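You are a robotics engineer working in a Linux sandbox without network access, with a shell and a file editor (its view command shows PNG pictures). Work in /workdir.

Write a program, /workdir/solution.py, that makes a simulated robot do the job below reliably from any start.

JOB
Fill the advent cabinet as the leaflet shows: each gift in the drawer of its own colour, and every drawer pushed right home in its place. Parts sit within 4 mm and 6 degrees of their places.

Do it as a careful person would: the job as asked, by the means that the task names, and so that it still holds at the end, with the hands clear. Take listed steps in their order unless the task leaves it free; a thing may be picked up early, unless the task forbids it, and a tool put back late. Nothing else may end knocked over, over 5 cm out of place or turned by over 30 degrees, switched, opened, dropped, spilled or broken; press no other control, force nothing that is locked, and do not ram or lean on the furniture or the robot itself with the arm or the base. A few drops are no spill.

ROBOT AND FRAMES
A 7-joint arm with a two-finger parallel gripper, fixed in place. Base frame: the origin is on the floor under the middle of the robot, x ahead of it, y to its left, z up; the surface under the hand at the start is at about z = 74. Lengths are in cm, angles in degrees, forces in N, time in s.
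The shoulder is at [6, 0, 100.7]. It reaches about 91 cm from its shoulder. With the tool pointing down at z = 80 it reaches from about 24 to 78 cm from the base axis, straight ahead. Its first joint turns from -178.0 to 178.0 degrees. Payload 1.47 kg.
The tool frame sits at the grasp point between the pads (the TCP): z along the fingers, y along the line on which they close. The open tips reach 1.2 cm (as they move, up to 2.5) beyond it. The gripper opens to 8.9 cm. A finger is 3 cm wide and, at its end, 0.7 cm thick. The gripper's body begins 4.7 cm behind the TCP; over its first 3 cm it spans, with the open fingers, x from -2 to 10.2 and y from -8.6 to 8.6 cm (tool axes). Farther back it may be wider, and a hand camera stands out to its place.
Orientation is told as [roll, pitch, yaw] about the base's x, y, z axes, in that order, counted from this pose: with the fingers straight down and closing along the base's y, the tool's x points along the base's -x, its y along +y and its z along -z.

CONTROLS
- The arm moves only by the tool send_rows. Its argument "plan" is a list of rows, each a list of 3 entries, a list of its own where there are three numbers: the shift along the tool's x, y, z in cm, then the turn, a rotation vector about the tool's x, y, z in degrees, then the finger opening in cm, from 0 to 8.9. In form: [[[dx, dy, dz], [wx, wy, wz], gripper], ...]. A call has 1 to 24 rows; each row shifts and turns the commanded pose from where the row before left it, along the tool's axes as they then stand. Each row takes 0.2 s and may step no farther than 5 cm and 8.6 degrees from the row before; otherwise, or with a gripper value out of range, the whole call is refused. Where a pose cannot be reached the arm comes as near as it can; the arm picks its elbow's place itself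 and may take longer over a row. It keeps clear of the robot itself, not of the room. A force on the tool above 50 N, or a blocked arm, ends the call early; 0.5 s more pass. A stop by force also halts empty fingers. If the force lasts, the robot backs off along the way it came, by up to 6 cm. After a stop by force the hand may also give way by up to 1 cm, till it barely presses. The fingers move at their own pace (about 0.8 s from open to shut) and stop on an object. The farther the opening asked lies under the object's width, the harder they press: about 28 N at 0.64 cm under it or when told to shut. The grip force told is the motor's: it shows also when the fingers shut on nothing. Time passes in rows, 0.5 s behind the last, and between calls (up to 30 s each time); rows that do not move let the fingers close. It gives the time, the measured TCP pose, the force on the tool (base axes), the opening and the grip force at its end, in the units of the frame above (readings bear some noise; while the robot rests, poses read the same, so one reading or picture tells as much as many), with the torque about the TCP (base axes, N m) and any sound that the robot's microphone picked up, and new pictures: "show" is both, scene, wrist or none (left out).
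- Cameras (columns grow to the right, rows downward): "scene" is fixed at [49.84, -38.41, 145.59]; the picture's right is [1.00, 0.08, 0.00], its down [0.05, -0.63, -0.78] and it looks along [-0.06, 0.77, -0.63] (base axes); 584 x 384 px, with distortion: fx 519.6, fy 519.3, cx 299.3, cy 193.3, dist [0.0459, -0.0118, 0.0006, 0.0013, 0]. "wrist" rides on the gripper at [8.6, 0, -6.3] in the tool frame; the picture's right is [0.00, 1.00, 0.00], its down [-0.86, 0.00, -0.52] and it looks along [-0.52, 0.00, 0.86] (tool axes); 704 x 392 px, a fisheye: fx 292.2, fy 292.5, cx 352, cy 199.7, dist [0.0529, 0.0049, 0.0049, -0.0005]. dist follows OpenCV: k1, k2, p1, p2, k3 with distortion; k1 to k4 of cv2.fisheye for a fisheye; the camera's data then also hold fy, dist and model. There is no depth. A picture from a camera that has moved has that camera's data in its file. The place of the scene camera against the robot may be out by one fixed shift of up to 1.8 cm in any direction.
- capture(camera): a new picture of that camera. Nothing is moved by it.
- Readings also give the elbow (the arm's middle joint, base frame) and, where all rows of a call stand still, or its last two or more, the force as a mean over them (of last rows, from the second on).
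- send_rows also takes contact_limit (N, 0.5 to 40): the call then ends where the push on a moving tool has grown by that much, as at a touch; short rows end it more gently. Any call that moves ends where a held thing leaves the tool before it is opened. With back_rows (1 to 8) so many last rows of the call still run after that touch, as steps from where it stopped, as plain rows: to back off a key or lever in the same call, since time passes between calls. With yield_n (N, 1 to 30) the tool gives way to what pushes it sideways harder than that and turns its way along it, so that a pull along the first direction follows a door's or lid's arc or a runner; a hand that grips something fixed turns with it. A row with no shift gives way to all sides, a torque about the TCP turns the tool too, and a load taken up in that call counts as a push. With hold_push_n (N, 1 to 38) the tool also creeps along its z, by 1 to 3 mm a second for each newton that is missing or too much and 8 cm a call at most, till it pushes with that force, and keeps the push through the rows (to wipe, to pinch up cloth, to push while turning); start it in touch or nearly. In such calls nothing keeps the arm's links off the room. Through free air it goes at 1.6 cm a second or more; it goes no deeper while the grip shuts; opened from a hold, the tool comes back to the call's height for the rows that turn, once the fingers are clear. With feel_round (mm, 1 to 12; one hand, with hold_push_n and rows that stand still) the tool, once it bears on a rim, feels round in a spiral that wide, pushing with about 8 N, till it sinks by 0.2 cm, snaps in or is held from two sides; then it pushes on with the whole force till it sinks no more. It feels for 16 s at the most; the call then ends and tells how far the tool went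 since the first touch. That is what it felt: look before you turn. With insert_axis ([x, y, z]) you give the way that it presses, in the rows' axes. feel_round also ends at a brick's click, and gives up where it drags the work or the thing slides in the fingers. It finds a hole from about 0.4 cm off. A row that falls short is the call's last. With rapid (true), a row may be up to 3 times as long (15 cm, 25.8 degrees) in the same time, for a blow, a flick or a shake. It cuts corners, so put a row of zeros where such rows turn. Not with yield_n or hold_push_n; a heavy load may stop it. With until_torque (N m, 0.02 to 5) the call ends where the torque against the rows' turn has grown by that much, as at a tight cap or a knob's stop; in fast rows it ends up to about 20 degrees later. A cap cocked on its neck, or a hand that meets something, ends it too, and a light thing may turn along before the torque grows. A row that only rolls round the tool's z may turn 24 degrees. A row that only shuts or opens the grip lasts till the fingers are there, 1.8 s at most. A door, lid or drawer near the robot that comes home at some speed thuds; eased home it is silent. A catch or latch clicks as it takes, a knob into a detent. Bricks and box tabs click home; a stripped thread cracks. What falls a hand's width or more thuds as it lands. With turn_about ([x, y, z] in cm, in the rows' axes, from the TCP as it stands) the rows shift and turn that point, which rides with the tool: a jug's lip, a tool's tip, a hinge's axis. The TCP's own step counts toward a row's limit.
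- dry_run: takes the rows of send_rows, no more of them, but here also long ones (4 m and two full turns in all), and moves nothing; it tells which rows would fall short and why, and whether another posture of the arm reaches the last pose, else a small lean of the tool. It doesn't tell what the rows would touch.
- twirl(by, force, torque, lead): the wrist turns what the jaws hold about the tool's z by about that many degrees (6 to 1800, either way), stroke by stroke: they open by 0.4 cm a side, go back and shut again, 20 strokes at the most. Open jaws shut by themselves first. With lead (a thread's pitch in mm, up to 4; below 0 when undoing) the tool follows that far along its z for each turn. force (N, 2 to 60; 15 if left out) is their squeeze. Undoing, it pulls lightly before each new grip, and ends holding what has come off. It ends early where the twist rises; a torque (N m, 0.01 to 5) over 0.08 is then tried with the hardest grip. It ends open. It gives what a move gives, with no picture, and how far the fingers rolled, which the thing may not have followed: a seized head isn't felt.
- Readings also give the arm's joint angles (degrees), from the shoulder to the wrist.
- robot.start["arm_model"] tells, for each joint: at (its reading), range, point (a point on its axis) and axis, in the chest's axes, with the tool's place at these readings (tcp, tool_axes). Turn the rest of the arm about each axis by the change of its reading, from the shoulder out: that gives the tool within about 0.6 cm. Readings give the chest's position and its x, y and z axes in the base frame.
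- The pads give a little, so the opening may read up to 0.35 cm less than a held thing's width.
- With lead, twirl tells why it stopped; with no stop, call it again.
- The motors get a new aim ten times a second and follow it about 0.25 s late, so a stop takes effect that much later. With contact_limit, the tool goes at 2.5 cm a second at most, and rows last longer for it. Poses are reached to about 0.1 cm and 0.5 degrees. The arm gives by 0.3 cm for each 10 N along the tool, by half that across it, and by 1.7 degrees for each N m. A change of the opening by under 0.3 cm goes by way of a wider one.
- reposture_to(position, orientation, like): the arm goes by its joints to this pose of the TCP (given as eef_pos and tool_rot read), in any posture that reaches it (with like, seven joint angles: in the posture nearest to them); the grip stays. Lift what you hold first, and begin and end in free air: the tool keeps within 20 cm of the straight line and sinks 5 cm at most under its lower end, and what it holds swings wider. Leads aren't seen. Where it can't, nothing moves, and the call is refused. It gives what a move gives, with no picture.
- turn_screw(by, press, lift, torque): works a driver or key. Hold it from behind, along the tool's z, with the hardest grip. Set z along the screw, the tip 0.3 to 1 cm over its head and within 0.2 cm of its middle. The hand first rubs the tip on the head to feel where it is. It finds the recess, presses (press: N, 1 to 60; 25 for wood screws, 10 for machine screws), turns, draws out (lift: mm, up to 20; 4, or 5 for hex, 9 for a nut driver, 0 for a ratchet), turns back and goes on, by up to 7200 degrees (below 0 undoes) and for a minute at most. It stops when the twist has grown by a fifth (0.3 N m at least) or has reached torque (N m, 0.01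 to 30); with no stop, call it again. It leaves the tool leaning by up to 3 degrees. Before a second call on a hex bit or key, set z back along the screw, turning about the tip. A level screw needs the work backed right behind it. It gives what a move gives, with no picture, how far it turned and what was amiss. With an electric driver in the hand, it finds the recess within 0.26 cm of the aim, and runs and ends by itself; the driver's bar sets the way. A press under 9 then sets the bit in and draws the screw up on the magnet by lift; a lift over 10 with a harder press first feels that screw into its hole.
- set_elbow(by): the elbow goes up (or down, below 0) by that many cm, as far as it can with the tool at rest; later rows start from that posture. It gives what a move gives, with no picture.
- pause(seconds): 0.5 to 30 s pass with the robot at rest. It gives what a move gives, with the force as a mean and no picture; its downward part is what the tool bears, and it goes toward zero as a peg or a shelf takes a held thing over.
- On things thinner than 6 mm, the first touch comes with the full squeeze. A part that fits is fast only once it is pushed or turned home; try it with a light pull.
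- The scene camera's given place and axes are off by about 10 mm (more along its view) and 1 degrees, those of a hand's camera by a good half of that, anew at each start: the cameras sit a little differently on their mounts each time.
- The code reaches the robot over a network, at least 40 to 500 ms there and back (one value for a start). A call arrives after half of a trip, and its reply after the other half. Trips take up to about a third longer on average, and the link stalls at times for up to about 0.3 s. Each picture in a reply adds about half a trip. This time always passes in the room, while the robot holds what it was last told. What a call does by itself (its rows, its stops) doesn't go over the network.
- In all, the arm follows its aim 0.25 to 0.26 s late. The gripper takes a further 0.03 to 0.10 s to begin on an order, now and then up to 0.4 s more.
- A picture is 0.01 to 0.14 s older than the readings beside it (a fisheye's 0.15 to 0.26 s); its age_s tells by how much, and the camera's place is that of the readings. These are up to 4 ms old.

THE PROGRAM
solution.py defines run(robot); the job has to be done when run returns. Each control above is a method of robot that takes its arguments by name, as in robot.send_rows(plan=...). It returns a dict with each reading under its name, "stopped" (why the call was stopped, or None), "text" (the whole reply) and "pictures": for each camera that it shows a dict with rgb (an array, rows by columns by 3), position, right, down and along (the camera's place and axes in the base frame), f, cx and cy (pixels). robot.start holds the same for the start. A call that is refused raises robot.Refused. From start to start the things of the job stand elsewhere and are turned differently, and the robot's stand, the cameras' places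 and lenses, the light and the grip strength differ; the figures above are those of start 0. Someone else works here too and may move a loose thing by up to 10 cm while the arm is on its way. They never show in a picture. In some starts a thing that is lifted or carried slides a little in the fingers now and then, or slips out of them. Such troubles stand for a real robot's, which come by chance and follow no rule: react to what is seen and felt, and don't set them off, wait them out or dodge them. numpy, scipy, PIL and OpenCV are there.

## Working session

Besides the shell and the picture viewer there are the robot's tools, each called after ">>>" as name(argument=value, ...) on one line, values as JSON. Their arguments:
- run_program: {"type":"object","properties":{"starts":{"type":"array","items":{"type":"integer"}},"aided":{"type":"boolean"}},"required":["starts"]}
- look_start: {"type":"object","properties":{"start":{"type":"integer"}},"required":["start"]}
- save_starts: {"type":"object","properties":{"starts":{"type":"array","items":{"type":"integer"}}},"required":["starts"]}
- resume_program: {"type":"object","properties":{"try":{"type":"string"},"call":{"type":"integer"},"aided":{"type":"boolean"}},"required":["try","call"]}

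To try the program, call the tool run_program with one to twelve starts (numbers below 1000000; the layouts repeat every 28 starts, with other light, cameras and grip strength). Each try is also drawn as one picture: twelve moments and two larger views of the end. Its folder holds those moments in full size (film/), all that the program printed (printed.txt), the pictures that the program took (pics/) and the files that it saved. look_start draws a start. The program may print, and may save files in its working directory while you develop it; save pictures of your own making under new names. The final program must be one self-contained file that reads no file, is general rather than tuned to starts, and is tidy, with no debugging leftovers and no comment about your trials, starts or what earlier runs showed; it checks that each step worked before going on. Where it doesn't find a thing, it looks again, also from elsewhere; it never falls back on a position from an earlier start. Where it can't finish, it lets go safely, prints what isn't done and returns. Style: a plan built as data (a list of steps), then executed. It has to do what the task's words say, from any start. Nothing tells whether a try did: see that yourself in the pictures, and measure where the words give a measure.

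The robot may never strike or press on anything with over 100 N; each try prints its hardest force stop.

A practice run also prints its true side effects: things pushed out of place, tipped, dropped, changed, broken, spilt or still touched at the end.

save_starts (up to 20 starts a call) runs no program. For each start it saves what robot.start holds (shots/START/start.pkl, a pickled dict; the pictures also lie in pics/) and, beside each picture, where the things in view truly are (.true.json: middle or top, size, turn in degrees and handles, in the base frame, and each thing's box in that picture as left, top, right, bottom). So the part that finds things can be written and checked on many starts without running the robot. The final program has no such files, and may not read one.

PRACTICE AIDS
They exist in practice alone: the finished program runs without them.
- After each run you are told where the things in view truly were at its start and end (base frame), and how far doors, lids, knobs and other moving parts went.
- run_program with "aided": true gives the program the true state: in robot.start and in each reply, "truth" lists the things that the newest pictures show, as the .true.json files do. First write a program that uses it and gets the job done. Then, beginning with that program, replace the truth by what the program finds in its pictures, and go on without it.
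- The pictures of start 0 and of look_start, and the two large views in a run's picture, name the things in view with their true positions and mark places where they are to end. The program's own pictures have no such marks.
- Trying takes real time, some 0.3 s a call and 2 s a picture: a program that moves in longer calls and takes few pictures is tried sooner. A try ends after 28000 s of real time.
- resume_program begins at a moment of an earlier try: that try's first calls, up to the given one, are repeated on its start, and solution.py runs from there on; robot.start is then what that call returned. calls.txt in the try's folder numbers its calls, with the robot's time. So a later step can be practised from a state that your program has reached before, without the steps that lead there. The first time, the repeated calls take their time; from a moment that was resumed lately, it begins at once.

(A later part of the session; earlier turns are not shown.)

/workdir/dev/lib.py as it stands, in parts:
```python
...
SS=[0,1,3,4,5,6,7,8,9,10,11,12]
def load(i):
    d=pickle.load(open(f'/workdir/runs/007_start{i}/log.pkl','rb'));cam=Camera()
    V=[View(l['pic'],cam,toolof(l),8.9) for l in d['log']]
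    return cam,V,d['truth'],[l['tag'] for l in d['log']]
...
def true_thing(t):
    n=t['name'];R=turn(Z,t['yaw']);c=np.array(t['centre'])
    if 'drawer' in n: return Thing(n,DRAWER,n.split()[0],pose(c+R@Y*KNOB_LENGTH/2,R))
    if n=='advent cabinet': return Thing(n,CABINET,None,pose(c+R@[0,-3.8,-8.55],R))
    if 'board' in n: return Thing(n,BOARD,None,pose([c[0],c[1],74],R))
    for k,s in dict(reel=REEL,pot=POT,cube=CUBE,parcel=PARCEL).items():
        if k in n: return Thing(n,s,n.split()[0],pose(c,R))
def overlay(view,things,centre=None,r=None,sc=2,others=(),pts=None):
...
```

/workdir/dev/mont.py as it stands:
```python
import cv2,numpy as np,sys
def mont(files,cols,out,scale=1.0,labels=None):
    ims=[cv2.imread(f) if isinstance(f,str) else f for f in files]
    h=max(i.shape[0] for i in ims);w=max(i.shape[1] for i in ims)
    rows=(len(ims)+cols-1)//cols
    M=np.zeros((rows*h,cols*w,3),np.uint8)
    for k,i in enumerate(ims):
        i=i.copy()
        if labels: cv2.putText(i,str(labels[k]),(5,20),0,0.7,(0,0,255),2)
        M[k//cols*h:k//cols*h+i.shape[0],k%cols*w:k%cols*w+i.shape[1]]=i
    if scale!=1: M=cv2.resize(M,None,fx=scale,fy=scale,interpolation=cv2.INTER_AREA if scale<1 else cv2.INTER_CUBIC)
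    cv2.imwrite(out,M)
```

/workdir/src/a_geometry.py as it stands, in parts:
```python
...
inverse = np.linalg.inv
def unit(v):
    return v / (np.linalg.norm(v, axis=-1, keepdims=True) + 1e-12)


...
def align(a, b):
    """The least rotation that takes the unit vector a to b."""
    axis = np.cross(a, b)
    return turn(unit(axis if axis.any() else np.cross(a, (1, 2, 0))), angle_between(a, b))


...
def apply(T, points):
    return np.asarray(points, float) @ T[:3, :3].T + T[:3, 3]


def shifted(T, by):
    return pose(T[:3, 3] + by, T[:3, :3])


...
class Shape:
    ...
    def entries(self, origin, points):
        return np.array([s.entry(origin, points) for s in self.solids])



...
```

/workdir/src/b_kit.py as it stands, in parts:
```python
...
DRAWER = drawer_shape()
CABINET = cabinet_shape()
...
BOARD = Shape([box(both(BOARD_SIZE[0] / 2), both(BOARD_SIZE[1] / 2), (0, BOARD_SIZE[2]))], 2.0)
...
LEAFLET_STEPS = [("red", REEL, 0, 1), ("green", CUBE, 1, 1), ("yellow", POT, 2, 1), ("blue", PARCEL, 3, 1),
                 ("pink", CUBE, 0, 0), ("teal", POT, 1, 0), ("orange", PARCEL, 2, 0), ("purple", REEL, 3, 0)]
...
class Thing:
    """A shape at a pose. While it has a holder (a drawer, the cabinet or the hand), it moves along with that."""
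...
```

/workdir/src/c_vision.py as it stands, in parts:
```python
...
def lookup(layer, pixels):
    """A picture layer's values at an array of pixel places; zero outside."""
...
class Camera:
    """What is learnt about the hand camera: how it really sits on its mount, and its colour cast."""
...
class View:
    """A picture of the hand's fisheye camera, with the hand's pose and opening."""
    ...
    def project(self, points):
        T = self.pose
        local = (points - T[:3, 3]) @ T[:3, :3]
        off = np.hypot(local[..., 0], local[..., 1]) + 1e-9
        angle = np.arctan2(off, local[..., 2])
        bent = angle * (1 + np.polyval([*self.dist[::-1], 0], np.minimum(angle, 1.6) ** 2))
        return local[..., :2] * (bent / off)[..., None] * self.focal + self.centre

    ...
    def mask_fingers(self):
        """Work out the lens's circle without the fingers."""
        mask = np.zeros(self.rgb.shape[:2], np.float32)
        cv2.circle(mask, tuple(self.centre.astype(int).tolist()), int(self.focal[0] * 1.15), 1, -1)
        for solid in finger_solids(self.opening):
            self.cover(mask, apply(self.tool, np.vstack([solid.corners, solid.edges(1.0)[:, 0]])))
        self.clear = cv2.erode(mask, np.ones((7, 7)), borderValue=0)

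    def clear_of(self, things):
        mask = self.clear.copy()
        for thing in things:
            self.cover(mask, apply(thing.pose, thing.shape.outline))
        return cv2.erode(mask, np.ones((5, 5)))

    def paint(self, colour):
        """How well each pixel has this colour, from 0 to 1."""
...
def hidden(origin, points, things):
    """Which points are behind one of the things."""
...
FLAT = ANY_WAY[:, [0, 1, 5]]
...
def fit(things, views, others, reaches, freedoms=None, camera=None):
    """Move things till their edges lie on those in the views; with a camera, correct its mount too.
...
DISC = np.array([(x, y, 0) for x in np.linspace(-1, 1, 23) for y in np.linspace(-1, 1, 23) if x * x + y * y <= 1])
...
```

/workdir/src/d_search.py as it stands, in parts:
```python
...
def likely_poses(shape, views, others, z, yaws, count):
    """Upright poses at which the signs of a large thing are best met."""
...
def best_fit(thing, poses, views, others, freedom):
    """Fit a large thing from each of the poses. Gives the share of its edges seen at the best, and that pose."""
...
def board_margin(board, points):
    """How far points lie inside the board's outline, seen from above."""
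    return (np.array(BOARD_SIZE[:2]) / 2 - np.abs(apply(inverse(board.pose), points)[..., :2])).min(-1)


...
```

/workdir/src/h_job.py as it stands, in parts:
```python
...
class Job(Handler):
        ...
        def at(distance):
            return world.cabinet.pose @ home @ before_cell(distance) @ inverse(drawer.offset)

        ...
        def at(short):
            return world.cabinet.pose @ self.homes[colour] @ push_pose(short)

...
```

```bash
cd /workdir
cat >> dev/lib.py <<'E'
def logs(run):
    out=[]
    with open(f'/workdir/runs/{run}/log.pkl','rb') as f:
        while True:
            try: out.append(pickle.load(f))
            except EOFError: return out
def view_of(l,cam=None):
    if cam is None: cam=Camera();cam.error=l['error'];cam.gain=l['gain']
    return View(dict(l['pic'],rgb=cv2.imdecode(l['pic']['rgb'],1)),cam,l['tool'],l['opening'])
SHAPES={'board':BOARD,'cabinet':CABINET,'leaflet':LEAFLET,**{f'{c} drawer':DRAWER for c,*_ in LEAFLET_STEPS},**{f'{c} gift':s for c,s,*_ in LEAFLET_STEPS}}
def state_of(l): return {n:Thing(n,SHAPES[n],n.split()[0] if ' ' in n else None,T) for n,(T,h) in l['state'].items() if T is not None}
def tname(n): return 'cabinet' if 'cabinet' in n else n if 'drawer' in n else n.split()[0]+' gift'
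def truth_of(l): return {tname(t['name']):t for t in l['truth'] or [] if t['size'][0]<25}
E
cd dev && python - <<'E'
from lib import *
L=logs('009_start2');cam=Camera();cam.error=L[30]['error'];cam.gain=L[30]['gain'];print(cam.gain)
ims=[]
for i in (0,1,5,7,22):
    v=view_of(L[i],cam);T=truth_of(L[i])
    for n in ('pink gift','yellow gift','orange gift'):
        if n in T:
            p=np.array(T[n]['centre']);im=overlay(v,[],p,24,4);u=v.project(p+Z*.7).astype(int)
            m=cv2.getRectSubPix(v.paint(n.split()[0]),(48,48),tuple(v.project(p)));m=cv2.resize((m*255).astype(np.uint8),None,fx=4,fy=4)
            ims+=[im,cv2.cvtColor(m,8)];print(i,n,cv2.getRectSubPix(v.hsv,(1,1),tuple(map(float,u)))[0,0],cv2.getRectSubPix(v.rgb,(1,1),tuple(map(float,u)))[0,0]/cam.gain)
mont(ims,6,'t.png')
E
```

```text
[1.   1.04 0.97]
0 pink gift [42.56  0.19  0.18] [0.18 0.16 0.15]
0 yellow gift [64.32  0.51  1.04] [1.   1.   0.52]
0 orange gift [61.7   0.13  1.  ] [1.   0.98 0.92]
1 pink gift [341.76   0.13   1.  ] [1.   0.84 0.94]
1 yellow gift [55.22  0.7   1.  ] [1.   0.91 0.31]
1 orange gift [37.02  0.24  1.  ] [1.   0.9  0.81]
5 pink gift [45.94  0.12  0.19] [0.2  0.19 0.18]
5 yellow gift [63.14  0.58  1.03] [1.   1.   0.45]
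5 orange gift [66.01  0.13  1.01] [1.   1.   0.93]
7 pink gift [351.21   0.13   1.  ] [1.   0.85 0.93]
7 yellow gift [64.44  0.47  1.04] [1.   1.   0.57]
7 orange gift [67.51  0.12  1.01] [1.   1.   0.94]
22 pink gift [352.59   0.33   0.81] [0.82 0.53 0.61]
22 yellow gift [47.64  0.69  0.96] [0.96 0.8  0.31]
22 orange gift [58.22  0.12  1.  ] [1.   0.98 0.93]
```

View /workdir/dev/t.png

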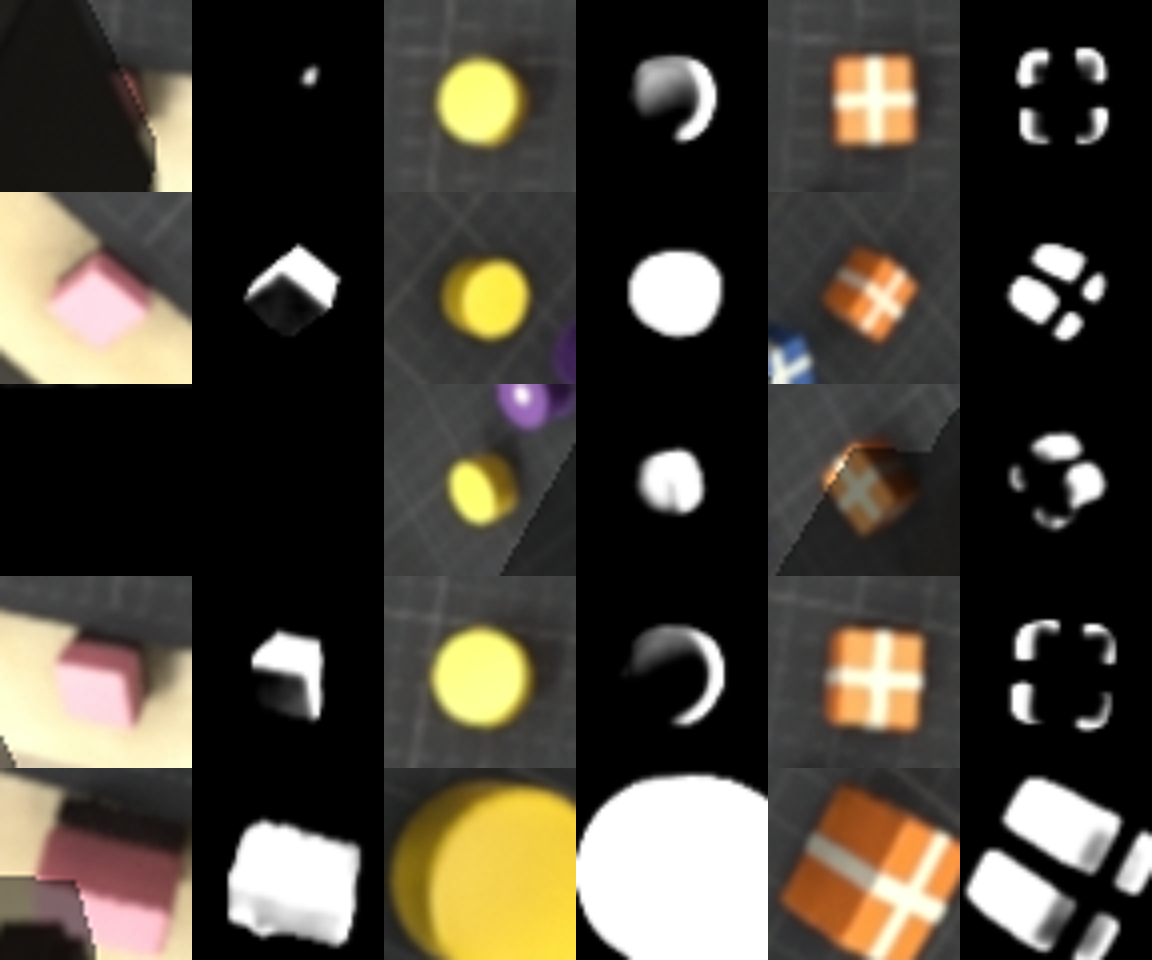

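```bash
cd /workdir/dev && cat > samples.py <<'E'
from lib import *
rng=np.random.default_rng(0);S=[]
def add(V,T,key,board):
    th=[true_thing(t) for t in T.values() if t['size'][0]<25];flat=[x for x,t in zip(th,[t for t in T.values() if t['size'][0]<25]) if t['tilt']<1 or x.shape is CABINET]
    for v in V:
        raw=cv2.GaussianBlur(v.rgb/v.camera.gain.astype(np.float32),(0,0),.7)
        for x in flat:
            if np.linalg.norm(x.place-v.eye)>55:continue
            c=apply(x.pose,(x.shape.low+x.shape.high)/2)
            pts=c+x.shape.radius*DISC@align(Z,unit(c-v.eye)).T;back=inverse(x.pose)
            ok=np.ones(len(pts),bool)
            for d in ((0,0,0),(.3,0,0),(-.3,0,0),(0,.3,0),(0,-.3,0)):
                e=x.shape.entries(apply(back,v.eye),apply(back,pts+d));f=e.argmin(0)
                ok&=np.isfinite(e.min(0))&(np.array([s.painted for s in x.shape.solids])[f] if x.colour else (f!=0)&(f!=2))
            px=v.project(pts);ok&=(lookup(v.clear,px)>.9)&~hidden(v.eye,v.eye+(pts-v.eye)*1.02,[o for o in th if o is not x])
            if x.shape is PARCEL:
                P=apply(back,v.eye+(pts-v.eye)*np.nan_to_num(x.shape.entries(apply(back,v.eye),apply(back,pts)).min(0),posinf=1)[:,None]);ok&=(np.abs(P[:,:2])>.42).all(1)
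            if ok.any():S.append((key,x.colour or 'wood','gift' if x.shape not in(DRAWER,CABINET) else 'big',lookup(raw,px[ok]),v.camera.gain))
        pts=apply(board.pose,np.c_[rng.uniform(-40,45,400),rng.uniform(-19,19,400),np.full(400,.5)]);px=v.project(pts);m=board_margin(board,pts)
        ok=lookup(v.clear_of([o.at(shifted(o.pose,d)) for o in th for d in (X,-X,Y,-Y)]),px)>.9
        for lab,sel in (('dark',m>1.5),('wood',(m<-1.5)&(m>-3.5))):
            if (ok&sel).any():S.append((key,lab,'table',lookup(raw,px[ok&sel]),v.camera.gain))
for i in SS:
    cam,V,T,tags=load(i)
    D=[true_thing(t) for n,t in T.items() if 'drawer' in n and t['tilt']==0];fit(D,V[:6],[],[12,8,5,3],[FLAT]*len(D),cam)
    for v in V:v.mask_fingers()
    b=Thing('board',BOARD);s,b.pose=best_fit(b,likely_poses(BOARD,V[:6],[],74,range(0,180,3),1),V[:6],[],FLAT);add(V,T,i,b)
L=logs('009_start2');cam=Camera();cam.error=L[30]['error'];cam.gain=L[30]['gain']
for l in L[:23]:add([view_of(l,cam)],{t['name']:t for t in l['truth']},2,state_of(L[30])['board'])
pickle.dump(S,open('samples.pkl','wb'))
import matplotlib;matplotlib.use('Agg');import matplotlib.pyplot as plt
E
sed -i '$d' samples.py; python samples.py; cat > plotc.py <<'E'
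from lib import *
S=pickle.load(open('samples.pkl','rb'))
col=dict(red=(0,0,255),orange=(0,140,255),yellow=(0,255,255),green=(0,255,0),teal=(255,255,0),blue=(255,80,0),purple=(255,0,160),pink=(220,160,255),wood=(90,130,160),dark=(128,128,128))
ims=[np.zeros((330,1400,3),np.uint8) for _ in range(3)]
for key,lab,kind,px,g in S[::-1]:
    h=cv2.cvtColor((px*g).astype(np.float32)[None],cv2.COLOR_RGB2HSV)[0]
    for (H,s,v),r in list(zip(h,px))[::3]:
        k=2 if r.max()>.97 else 1 if v>.4 else 0
        if v>.1:ims[k][int(329-s*329),int(((H+110)%360)*3.88)]=col[lab]
for im in ims:
    for H in range(0,360,20):cv2.putText(im,str(H),(int(((H+110)%360)*3.88),12),0,.4,(255,255,255))
    for s in range(1,10):cv2.putText(im,'.%d'%s,(0,int(329-s*33)+4),0,.4,(255,255,255))
mont([cv2.dilate(i,np.ones((2,2))) for i in ims],1,'t.png')
print({k:g.round(2).tolist() for k,_,_,_,g in S})
E
python plotc.py
```

```text
{0: [1.01, 1.01, 0.98], 1: [0.99, 1.01, 1.0], 3: [1.02, 1.02, 0.97], 4: [0.96, 1.02, 1.02], 5: [0.95, 1.02, 1.03], 6: [1.09, 1.0, 0.92], 7: [0.94, 1.01, 1.05], 8: [0.97, 1.03, 1.0], 9: [1.05, 1.03, 0.93], 10: [0.99, 1.02, 0.99], 11: [0.97, 1.02, 1.01], 12: [0.97, 1.0, 1.03], 2: [1.0, 1.04, 0.97]}
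```

View /workdir/dev/t.png

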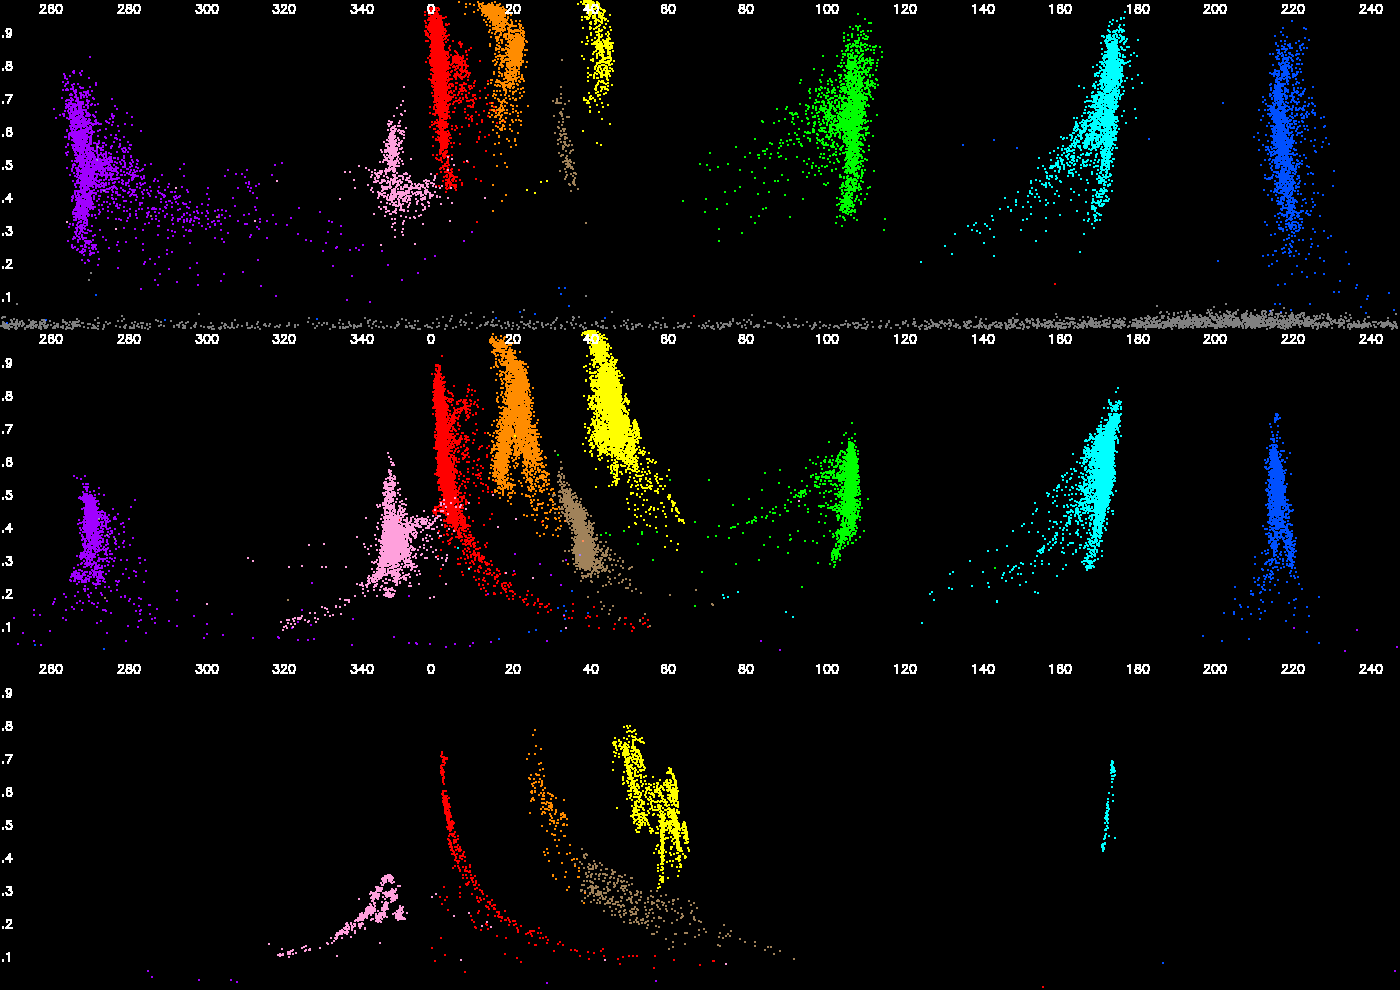

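```bash
cd /workdir && ls -la . src dev exp runs && wc -l src/*
```

```text
.:
total 124
drwxr-xr-x  9 agent agent  4096 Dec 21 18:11 .
drwxr-xr-x 22 root  root   4096 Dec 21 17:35 ..
drwxr-xr-x  2 agent agent  4096 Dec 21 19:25 dev
drwxr-xr-x  2 agent agent  4096 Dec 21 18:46 exp
drwxr-xr-x  2 agent agent  4096 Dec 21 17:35 pics
drwxr-xr-x 20 agent agent  4096 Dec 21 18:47 runs
drwxr-xr-x 30 agent agent  4096 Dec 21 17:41 shots
-rw-r--r--  1 agent agent 83809 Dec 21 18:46 solution.py
drwxr-xr-x  2 agent agent  4096 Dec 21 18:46 src
drwxr-xr-x  3 agent agent  4096 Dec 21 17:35 start0

dev:
total 19136
drwxr-xr-x 2 agent agent    4096 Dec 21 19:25 .
drwxr-xr-x 9 agent agent    4096 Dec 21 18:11 ..
-rw-r--r-- 1 agent agent     446 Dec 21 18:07 P.pkl
-rw-r--r-- 1 agent agent    2562 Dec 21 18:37 a.txt
-rw-r--r-- 1 agent agent    2288 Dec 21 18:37 b.txt
-rw-r--r-- 1 agent agent    3416 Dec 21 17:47 base.py
-rw-r--r-- 1 agent agent     228 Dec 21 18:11 build.py
-rw-r--r-- 1 agent agent     368 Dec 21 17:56 cal2.npy
-rw-r--r-- 1 agent agent     278 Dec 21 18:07 cal2.pkl
-rw-r--r-- 1 agent agent    1251 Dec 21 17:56 col1.py
-rw-r--r-- 1 agent agent     151 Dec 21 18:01 data.py
-rw-r--r-- 1 agent agent    4632 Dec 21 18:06 dims.py
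-rw-r--r-- 1 agent agent    1753 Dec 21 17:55 fit1.py
-rw-r--r-- 1 agent agent     699 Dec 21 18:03 fit2.py
-rw-r--r-- 1 agent agent     550 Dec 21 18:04 fit3.py
-rw-r--r-- 1 agent agent    2388 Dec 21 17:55 geo.py
-rw-r--r-- 1 agent agent    1472 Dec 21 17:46 kin.py
-rw-r--r-- 1 agent agent    3008 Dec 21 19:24 lib.py
-rw-r--r-- 1 agent agent     621 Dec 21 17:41 mont.py
-rw-r--r-- 1 agent agent     884 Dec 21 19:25 plotc.py
-rw-r--r-- 1 agent agent 1790478 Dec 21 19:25 samples.pkl
-rw-r--r-- 1 agent agent    2294 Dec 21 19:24 samples.py
-rw-r--r-- 1 agent agent 3076869 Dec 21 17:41 sc0.png
-rw-r--r-- 1 agent agent 3084496 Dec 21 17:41 sc1.png
-rw-r--r-- 1 agent agent 3076258 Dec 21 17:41 sc2.png
-rw-r--r-- 1 agent agent     270 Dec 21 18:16 show.py
-rw-r--r-- 1 agent agent   90684 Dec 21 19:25 t.png
-rw-r--r-- 1 agent agent     528 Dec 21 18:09 t1.py
-rw-r--r-- 1 agent agent    1842 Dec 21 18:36 t2.py
-rw-r--r-- 1 agent agent     636 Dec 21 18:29 t3.py
-rw-r--r-- 1 agent agent     598 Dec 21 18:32 t4.py
-rw-r--r-- 1 agent agent 2787226 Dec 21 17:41 wr0.png
-rw-r--r-- 1 agent agent 2763673 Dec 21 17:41 wr1.png
-rw-r--r-- 1 agent agent 2790679 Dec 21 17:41 wr2.png

exp:
total 20
drwxr-xr-x 2 agent agent 4096 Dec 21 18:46 .
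drwxr-xr-x 9 agent agent 4096 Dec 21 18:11 ..
-rw-r--r-- 1 agent agent  857 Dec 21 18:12 common.py
-rw-r--r-- 1 agent agent 2851 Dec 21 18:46 debug.py
-rw-r--r-- 1 agent agent 2883 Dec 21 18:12 e1.py

runs:
total 80
drwxr-xr-x 20 agent agent 4096 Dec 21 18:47 .
drwxr-xr-x  9 agent agent 4096 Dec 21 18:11 ..
drwxr-xr-x  3 agent agent 4096 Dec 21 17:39 002_start1
drwxr-xr-x  4 agent agent 4096 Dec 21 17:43 004_start2
drwxr-xr-x  4 agent agent 4096 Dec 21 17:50 005_start2
drwxr-xr-x  4 agent agent 4096 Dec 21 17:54 006_start2
drwxr-xr-x  4 agent agent 4096 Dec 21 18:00 007_start0
drwxr-xr-x  4 agent agent 4096 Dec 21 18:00 007_start1
drwxr-xr-x  4 agent agent 4096 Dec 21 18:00 007_start10
drwxr-xr-x  4 agent agent 4096 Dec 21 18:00 007_start11
drwxr-xr-x  4 agent agent 4096 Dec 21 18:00 007_start12
drwxr-xr-x  4 agent agent 4096 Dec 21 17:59 007_start3
drwxr-xr-x  4 agent agent 4096 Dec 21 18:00 007_start4
drwxr-xr-x  4 agent agent 4096 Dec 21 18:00 007_start5
drwxr-xr-x  4 agent agent 4096 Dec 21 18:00 007_start6
drwxr-xr-x  4 agent agent 4096 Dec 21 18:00 007_start7
drwxr-xr-x  4 agent agent 4096 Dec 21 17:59 007_start8
drwxr-xr-x  4 agent agent 4096 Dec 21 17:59 007_start9
drwxr-xr-x  4 agent agent 4096 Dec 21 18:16 008_start2
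drwxr-xr-x  4 agent agent 4096 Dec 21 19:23 009_start2

src:
total 104
drwxr-xr-x 2 agent agent  4096 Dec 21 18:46 .
drwxr-xr-x 9 agent agent  4096 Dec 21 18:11 ..
-rw-r--r-- 1 agent agent  6285 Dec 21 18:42 a_geometry.py
-rw-r--r-- 1 agent agent  1379 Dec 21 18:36 b2_hand.py
-rw-r--r-- 1 agent agent  5731 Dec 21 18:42 b_kit.py
-rw-r--r-- 1 agent agent 13095 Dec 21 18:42 c_vision.py
-rw-r--r-- 1 agent agent  6731 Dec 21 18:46 d_search.py
-rw-r--r-- 1 agent agent  7174 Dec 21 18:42 e_arm.py
-rw-r--r-- 1 agent agent  5240 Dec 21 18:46 f_world.py
-rw-r--r-- 1 agent agent 14995 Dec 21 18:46 g_planner.py
-rw-r--r-- 1 agent agent 20327 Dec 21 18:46 h_job.py
  173 src/a_geometry.py
   31 src/b2_hand.py
  136 src/b_kit.py
  264 src/c_vision.py
  120 src/d_search.py
  159 src/e_arm.py
  103 src/f_world.py
  278 src/g_planner.py
  441 src/h_job.py
 1705 total
```

```bash
cd /workdir && cat src/a_geometry.py src/b_kit.py src/b2_hand.py
```

```text
"""Fill the advent cabinet: each gift into the drawer of its colour, each drawer home in its cell.

Lengths are in cm and angles in degrees. Poses are 4 x 4 matrices in the base frame.
"""
import itertools
from collections import Counter, namedtuple
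from functools import lru_cache

import cv2
import numpy as np
from scipy.spatial import ConvexHull
from scipy.spatial.transform import Rotation

# ---------------------------------------------------------------- poses

X, Y, Z = np.eye(3)
inverse = np.linalg.inv


def unit(v):
    return v / (np.linalg.norm(v, axis=-1, keepdims=True) + 1e-12)


def turn(axis, angle):
    """The rotation matrix about a unit axis."""
    x, y, z = axis
    k = np.array([[0, -z, y], [z, 0, -x], [-y, x, 0]])
    a = np.radians(angle)
    return np.eye(3) + np.sin(a) * k + (1 - np.cos(a)) * k @ k


def rotvec(R):
    return Rotation.from_matrix(R).as_rotvec(degrees=True)


def from_rotvec(w):
    return turn(unit(np.asarray(w, float)), np.linalg.norm(w))


def align(a, b):
    """The least rotation that takes the unit vector a to b."""
    axis = np.cross(a, b)
    return turn(unit(axis if axis.any() else np.cross(a, (1, 2, 0))), angle_between(a, b))


def angle_between(a, b):
    return np.degrees(np.arccos(np.clip(a @ b, -1, 1)))


def heading(v):
    return np.degrees(np.arctan2(v[1], v[0]))


def wrap(angle):
    return (angle + 180) % 360 - 180


def pose(t=(0, 0, 0), R=np.eye(3)):
    T = np.eye(4)
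    T[:3, :3], T[:3, 3] = R, t
    return T


def apply(T, points):
    return np.asarray(points, float) @ T[:3, :3].T + T[:3, 3]


def shifted(T, by):
    return pose(T[:3, 3] + by, T[:3, :3])


def apart(A, B):
    """The distance and the angle between two poses."""
    return np.linalg.norm(A[:3, 3] - B[:3, 3]), np.linalg.norm(rotvec(A[:3, :3].T @ B[:3, :3]))


# ---------------------------------------------------------------- shapes

PAINT = "paint"


class Solid:
    """A convex body. Its finish is PAINT where it has the colour of the part that it belongs to."""

    def __init__(self, corners, finish=None):
        self.corners, self.finish, self.painted = np.array(corners, float), finish, finish == PAINT
        planes = ConvexHull(self.corners).equations
        self.planes = planes[np.unique(planes.round(4) + 0.0, axis=0, return_index=True)[1]]

    def distance(self, points):
        """At most the distance of points from the body; below zero inside."""
        return (points @ self.planes[:, :3].T + self.planes[:, 3]).max(-1)

    def entry(self, origin, points):
        """The fraction of the way from origin to each point at which the ray enters; inf if never."""
        slope = (points - origin) @ self.planes[:, :3].T + 1e-12
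        at = -(self.planes[:, :3] @ origin + self.planes[:, 3]) / slope
        enter = np.where(slope < 0, at, -np.inf).max(1)
        leave = np.where(slope > 0, at, np.inf).min(1)
        return np.where((enter < leave) & (leave > 0), enter, np.inf)

    def edges(self, spacing):
        """Points along the edges, as rows of: place, direction, the normals of the two faces."""
        on = np.abs(self.corners @ self.planes[:, :3].T + self.planes[:, 3]) < 1e-4
        rows = []
        for i, j in itertools.combinations(range(len(self.planes)), 2):
            ends = self.corners[on[:, i] & on[:, j]]
            if len(ends) == 2:
                along = ends[1] - ends[0]
                n = max(1, round(np.linalg.norm(along) / spacing))
                rows += [[ends[0] + along * (k + 0.5) / n, unit(along), self.planes[i, :3], self.planes[j, :3]]
                         for k in range(n)]
        return np.array(rows)


def box(x, y, z, finish=None):
    return Solid(list(itertools.product(x, y, z)), finish)


def cylinder(diameter, span, finish=None, axis=Z, centre=(0, 0, 0)):
    ring = [turn(Z, a) @ X * diameter * 0.505 for a in np.arange(0, 360, 22.5)]
    return Solid([align(Z, axis) @ (p + Z * h) + centre for p in ring for h in span], finish)


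class Shape:
    """Solids joined into one body, with points on those edges that can show in a picture.

    Edges within the solid called recess border on hollows, which look darker than their frame.
    """

    def __init__(self, solids, spacing, recess=None):
        self.solids = solids
        self.painted = any(s.painted for s in solids)
        self.corners = np.vstack([s.corners for s in solids])
        self.planes = np.vstack([s.planes for s in solids])
        self.firsts = np.cumsum([0] + [len(s.planes) for s in solids[:-1]])
        self.hull = Solid(self.corners)
        self.outline = np.vstack([self.corners, self.hull.edges(2.0)[:, 0]])
        self.low, self.high = self.corners.min(0), self.corners.max(0)
        self.radius = np.linalg.norm(self.corners, axis=1).max()
        edges, painted = [], []
        for solid in solids:
            e = solid.edges(spacing)
            buried = np.zeros(len(e), bool)
            for side in (e[:, 2] - e[:, 3], e[:, 3] - e[:, 2]):
                buried |= self.distance(e[:, 0] + 0.02 * unit(side)) < 0
            edges.append(e[~buried])
            painted += [solid.painted] * (~buried).sum()
        self.edges, self.edge_painted = np.vstack(edges), np.array(painted)
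        self.points = np.vstack([self.corners, self.edges[:, 0]])
        self.edge_recessed = recess.distance(self.edges[:, 0]) < 0 if recess else np.zeros(len(painted), bool)

    def distance(self, points):
        heights = points @ self.planes[:, :3].T + self.planes[:, 3]
        return np.maximum.reduceat(heights, self.firsts, axis=1).min(1)

    def entries(self, origin, points):
        return np.array([s.entry(origin, points) for s in self.solids])



def gap(first, second, far=2.5):
    """About the distance between two things, up to far; below zero if they cut into each other."""
    least = far
    if np.linalg.norm(first.place - second.place) < first.shape.radius + second.shape.radius + far:
        for a, b in ((first, second), (second, first)):
            points = apply(inverse(a.pose) @ b.pose, b.shape.points)
            points = points[((points > a.shape.low - far) & (points < a.shape.high + far)).all(1)]
            if len(points):
                least = min(least, a.shape.distance(points).min())
    return least


# ---------------------------------------------------------------- the kit and its surroundings

TABLE_Z = 74.0
BOARD_SIZE = (62.0, 30.0, 0.9)
BOARD_Z = TABLE_Z + BOARD_SIZE[2]

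# A drawer's origin is the middle of its box; its knob points along -y.
DRAWER_SIZE = np.array([4.8, 5.6, 3.6])
DRAWER_WALL = 0.3
KNOB_LENGTH, KNOB_DIAMETER, KNOB_Z = 1.8, 1.3, -0.7

# The cabinet's origin is under the middle of its front; y points into the cells.
CELL_PITCH = (5.34, 4.25)
PANEL, OUTER_PANEL = 0.3, 0.4
PLINTH = (23.4, 7.9, 3.0)
PLINTH_LIP = 0.15
LOW_FLOOR = 3.55
BODY_HALF_WIDTH = 2 * CELL_PITCH[0] - PANEL / 2 + OUTER_PANEL
BODY_TOP, BODY_DEPTH = 11.9, 6.1
HOME_DEPTH = 0.15
GABLE_THICKNESS, EAVES, GABLE_TOP = 0.4, 12.65, 17.1


def both(half):
    return -half, half


def drawer_shape():
    w, d, h = DRAWER_SIZE / 2
    t = DRAWER_WALL
    wall = [(w - t, -d), (w, -d), (w, d - 0.4), (w - 0.11, d), (w - t, d)]
    sides = [Solid([(side * x, y, z) for x, y in wall for z in both(h)], PAINT) for side in (-1, 1)]
    return Shape(sides + [box(both(w), (-d, t - d), both(h), PAINT),
                          box(both(w - 0.11), (d - t, d), (-h, h - 0.25), PAINT),
                          box(both(w - t), both(d), (-h, t - h), PAINT),
                          cylinder(0.8, (d, d + 0.6), "wood", -Y, Z * KNOB_Z),
                          cylinder(KNOB_DIAMETER, (d + 0.6, d + KNOB_LENGTH), "wood", -Y, Z * KNOB_Z)], 0.61)


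def cabinet_shape():
    w, deep, high = BODY_HALF_WIDTH, (0, BODY_DEPTH), (PLINTH[2], BODY_TOP)
    shelf = LOW_FLOOR + CELL_PITCH[1]
    uprights = [(-w, OUTER_PANEL - w), (w - OUTER_PANEL, w)] + [np.add(both(PANEL / 2), i * CELL_PITCH[0])
                                                                for i in (-1, 0, 1)]
    shelves = [(PLINTH[2] - 0.01, LOW_FLOOR), (shelf - PANEL, shelf), (BODY_TOP - PANEL, BODY_TOP)]
    gable = [(-w, BODY_TOP), (w, BODY_TOP), (-w, EAVES), (w, EAVES), (0, GABLE_TOP)]
    solids = [box(both(PLINTH[0] / 2), (-PLINTH_LIP, PLINTH[1] - PLINTH_LIP), (0, PLINTH[2])),
              box(both(w), (BODY_DEPTH - OUTER_PANEL, BODY_DEPTH), high),
              Solid([(x, y, z) for x, z in gable for y in (BODY_DEPTH - GABLE_THICKNESS, BODY_DEPTH)])]
    solids += [box(x, deep, high) for x in uprights] + [box(both(w), deep, z) for z in shelves]
    return Shape(solids, 1.03, box(both(w - 0.2), (-0.05, 1), (LOW_FLOOR - 0.1, BODY_TOP - 0.15)))


DRAWER = drawer_shape()
CABINET = cabinet_shape()
TABLE = Shape([box(both(200), both(200), (-10, 0))], 400)
BOARD = Shape([box(both(BOARD_SIZE[0] / 2), both(BOARD_SIZE[1] / 2), (0, BOARD_SIZE[2]))], 2.0)
LEAFLET = Shape([Solid([(x, y + t, z) for x in both(21) for y, z in ((0, 0.3), (14.8, 25.9)) for t in (0, 0.3)])], 2.0)
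REEL = Shape([cylinder(2.6, (0.7, 0.9), PAINT), cylinder(2.2, both(0.7), PAINT), cylinder(2.6, (-0.9, -0.7), PAINT)], 0.4)
POT = Shape([cylinder(2.5, (-0.4, 1.0), PAINT), cylinder(2.4, (-1.0, -0.4), "white")], 0.4)
CUBE = Shape([box(both(1.2), both(1.2), (-0.3, 0.9), PAINT), box(both(1.15), both(1.15), (-0.9, -0.3), "black")], 0.35)
PARCEL = Shape([box(both(1.25), both(1.1), both(0.9), PAINT)], 0.35)

# The leaflet's steps in their order: colour, gift, column from the left, row from the bottom.
LEAFLET_STEPS = [("red", REEL, 0, 1), ("green", CUBE, 1, 1), ("yellow", POT, 2, 1), ("blue", PARCEL, 3, 1),
                 ("pink", CUBE, 0, 0), ("teal", POT, 1, 0), ("orange", PARCEL, 2, 0), ("purple", REEL, 3, 0)]

# Hue from, hue to and least saturation, after white balance.
PAINTS = {"red": (-3, 11, 0.40), "orange": (11, 29, 0.48), "yellow": (39, 68, 0.52), "green": (80, 135, 0.28),
          "teal": (150, 195, 0.27), "blue": (205, 242, 0.25), "purple": (250, 312, 0.2), "pink": (-35, 1, 0.17),
          "wood": (22, 46, 0.2)}


# The ways a part can lie: which of its axes is up, and the turn after which it looks the same again.
RESTS = {DRAWER: [(Z, 180)],
         REEL: [(Z, 1), (Y, 180)],
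         POT: [(Z, 1), (Y, 360), (-Z, 1)],
         CUBE: [(Z, 90), (Y, 360), (-Z, 90)],
         PARCEL: [(Z, 180), (Y, 180), (X, 180)]}


class Thing:
    """A shape at a pose. While it has a holder (a drawer, the cabinet or the hand), it moves along with that."""

    def __init__(self, name, shape, colour=None, T=None):
        self.name, self.shape, self.colour = name, shape, colour
        self.holder, self.offset = None, T

    @property
    def pose(self):
        if self.holder is None:
            return self.offset
        return None if self.holder.pose is None else self.holder.pose @ self.offset

    @pose.setter
    def pose(self, T):
        self.offset = T if self.holder is None else inverse(self.holder.pose) @ T

    @property
    def place(self):
        return self.pose[:3, 3]

    @property
    def tilt(self):
        return angle_between(self.pose[:3, 2], Z)

    @property
    def bottom(self):
        return apply(self.pose, self.shape.corners)[:, 2].min()

    @property
    def is_packed(self):
        return getattr(self.holder, "shape", None) is DRAWER

    def at(self, T, holder=None):
        """A copy at another pose."""
        copy = Thing(self.name, self.shape, self.colour)
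        copy.put(T, holder)
        return copy

    def put(self, T, holder=None):
        self.holder = holder
        self.pose = T


def standing(shape, place, R, floor):
    """The pose in which a shape, turned by R, stands on a floor."""
    return pose((*place[:2], floor - (shape.corners @ R[2]).min()), R)


def cell(column, row):
    """The pose of a drawer that is home, in the cabinet's frame."""
    return pose(((column - 1.5) * CELL_PITCH[0], DRAWER_SIZE[1] / 2 + HOME_DEPTH,
                 LOW_FLOOR + row * CELL_PITCH[1] + DRAWER_SIZE[2] / 2))


# ---------------------------------------------------------------- the hand's shape

WIDE_OPEN = 8.9
FINGER_HALF_WIDTH, TIP_LENGTH = 1.5, 0.75
CAMERA_PLACE = np.array([8.6, 0, -6.3])
CAMERA_AXIS = np.array([-0.517, 0, 0.856])


def tip_reach(opening):
    """How far the fingertips stand beyond the TCP: they swing on 5.5 cm links."""
    return np.sqrt(5.5 ** 2 - (opening / 2 - 0.9) ** 2) - 3.0


def finger_solids(opening):
    tip, pad, w = tip_reach(opening), opening / 2, FINGER_HALF_WIDTH
    end = [(0, 0), (0.7, 0), (0.7, TIP_LENGTH), (0, TIP_LENGTH)]
    blade = [(0, TIP_LENGTH), (1.5, TIP_LENGTH), (1.5, 4.2), (0, 4.2)]
    knuckle = [(0, 4.2), (1.6, 3.9), (3.4, 5.4), (3.4, 7.5), (0, 7.5)]
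    return [Solid([(x, side * (pad + y), tip - z) for x in both(w) for y, z in outline])
            for side in (-1, 1) for outline in (end, blade, knuckle)]


@lru_cache(None)
def hand_shape(opening):
    """The fingers, the gripper's body with its connector, the camera on its strut, and the wrist."""
    strut = [(x, y, z) for y in both(2.0) for x, z in ((6.8, -4.6), (10.3, -4.6), (10.3, -9), (6, -17), (3, -17))]
    body = [box(both(2.2), both(6), (-7.8, -4.7)), box(both(3.9), both(6.2), (-17, -7.7)),
            box((-6.8, -3.8), both(2.5), (-15.5, -9.5)), Solid(strut), box(both(5), both(5.5), (-30, -16.9))]
    return Shape(finger_solids(opening) + body, 1.1)
```

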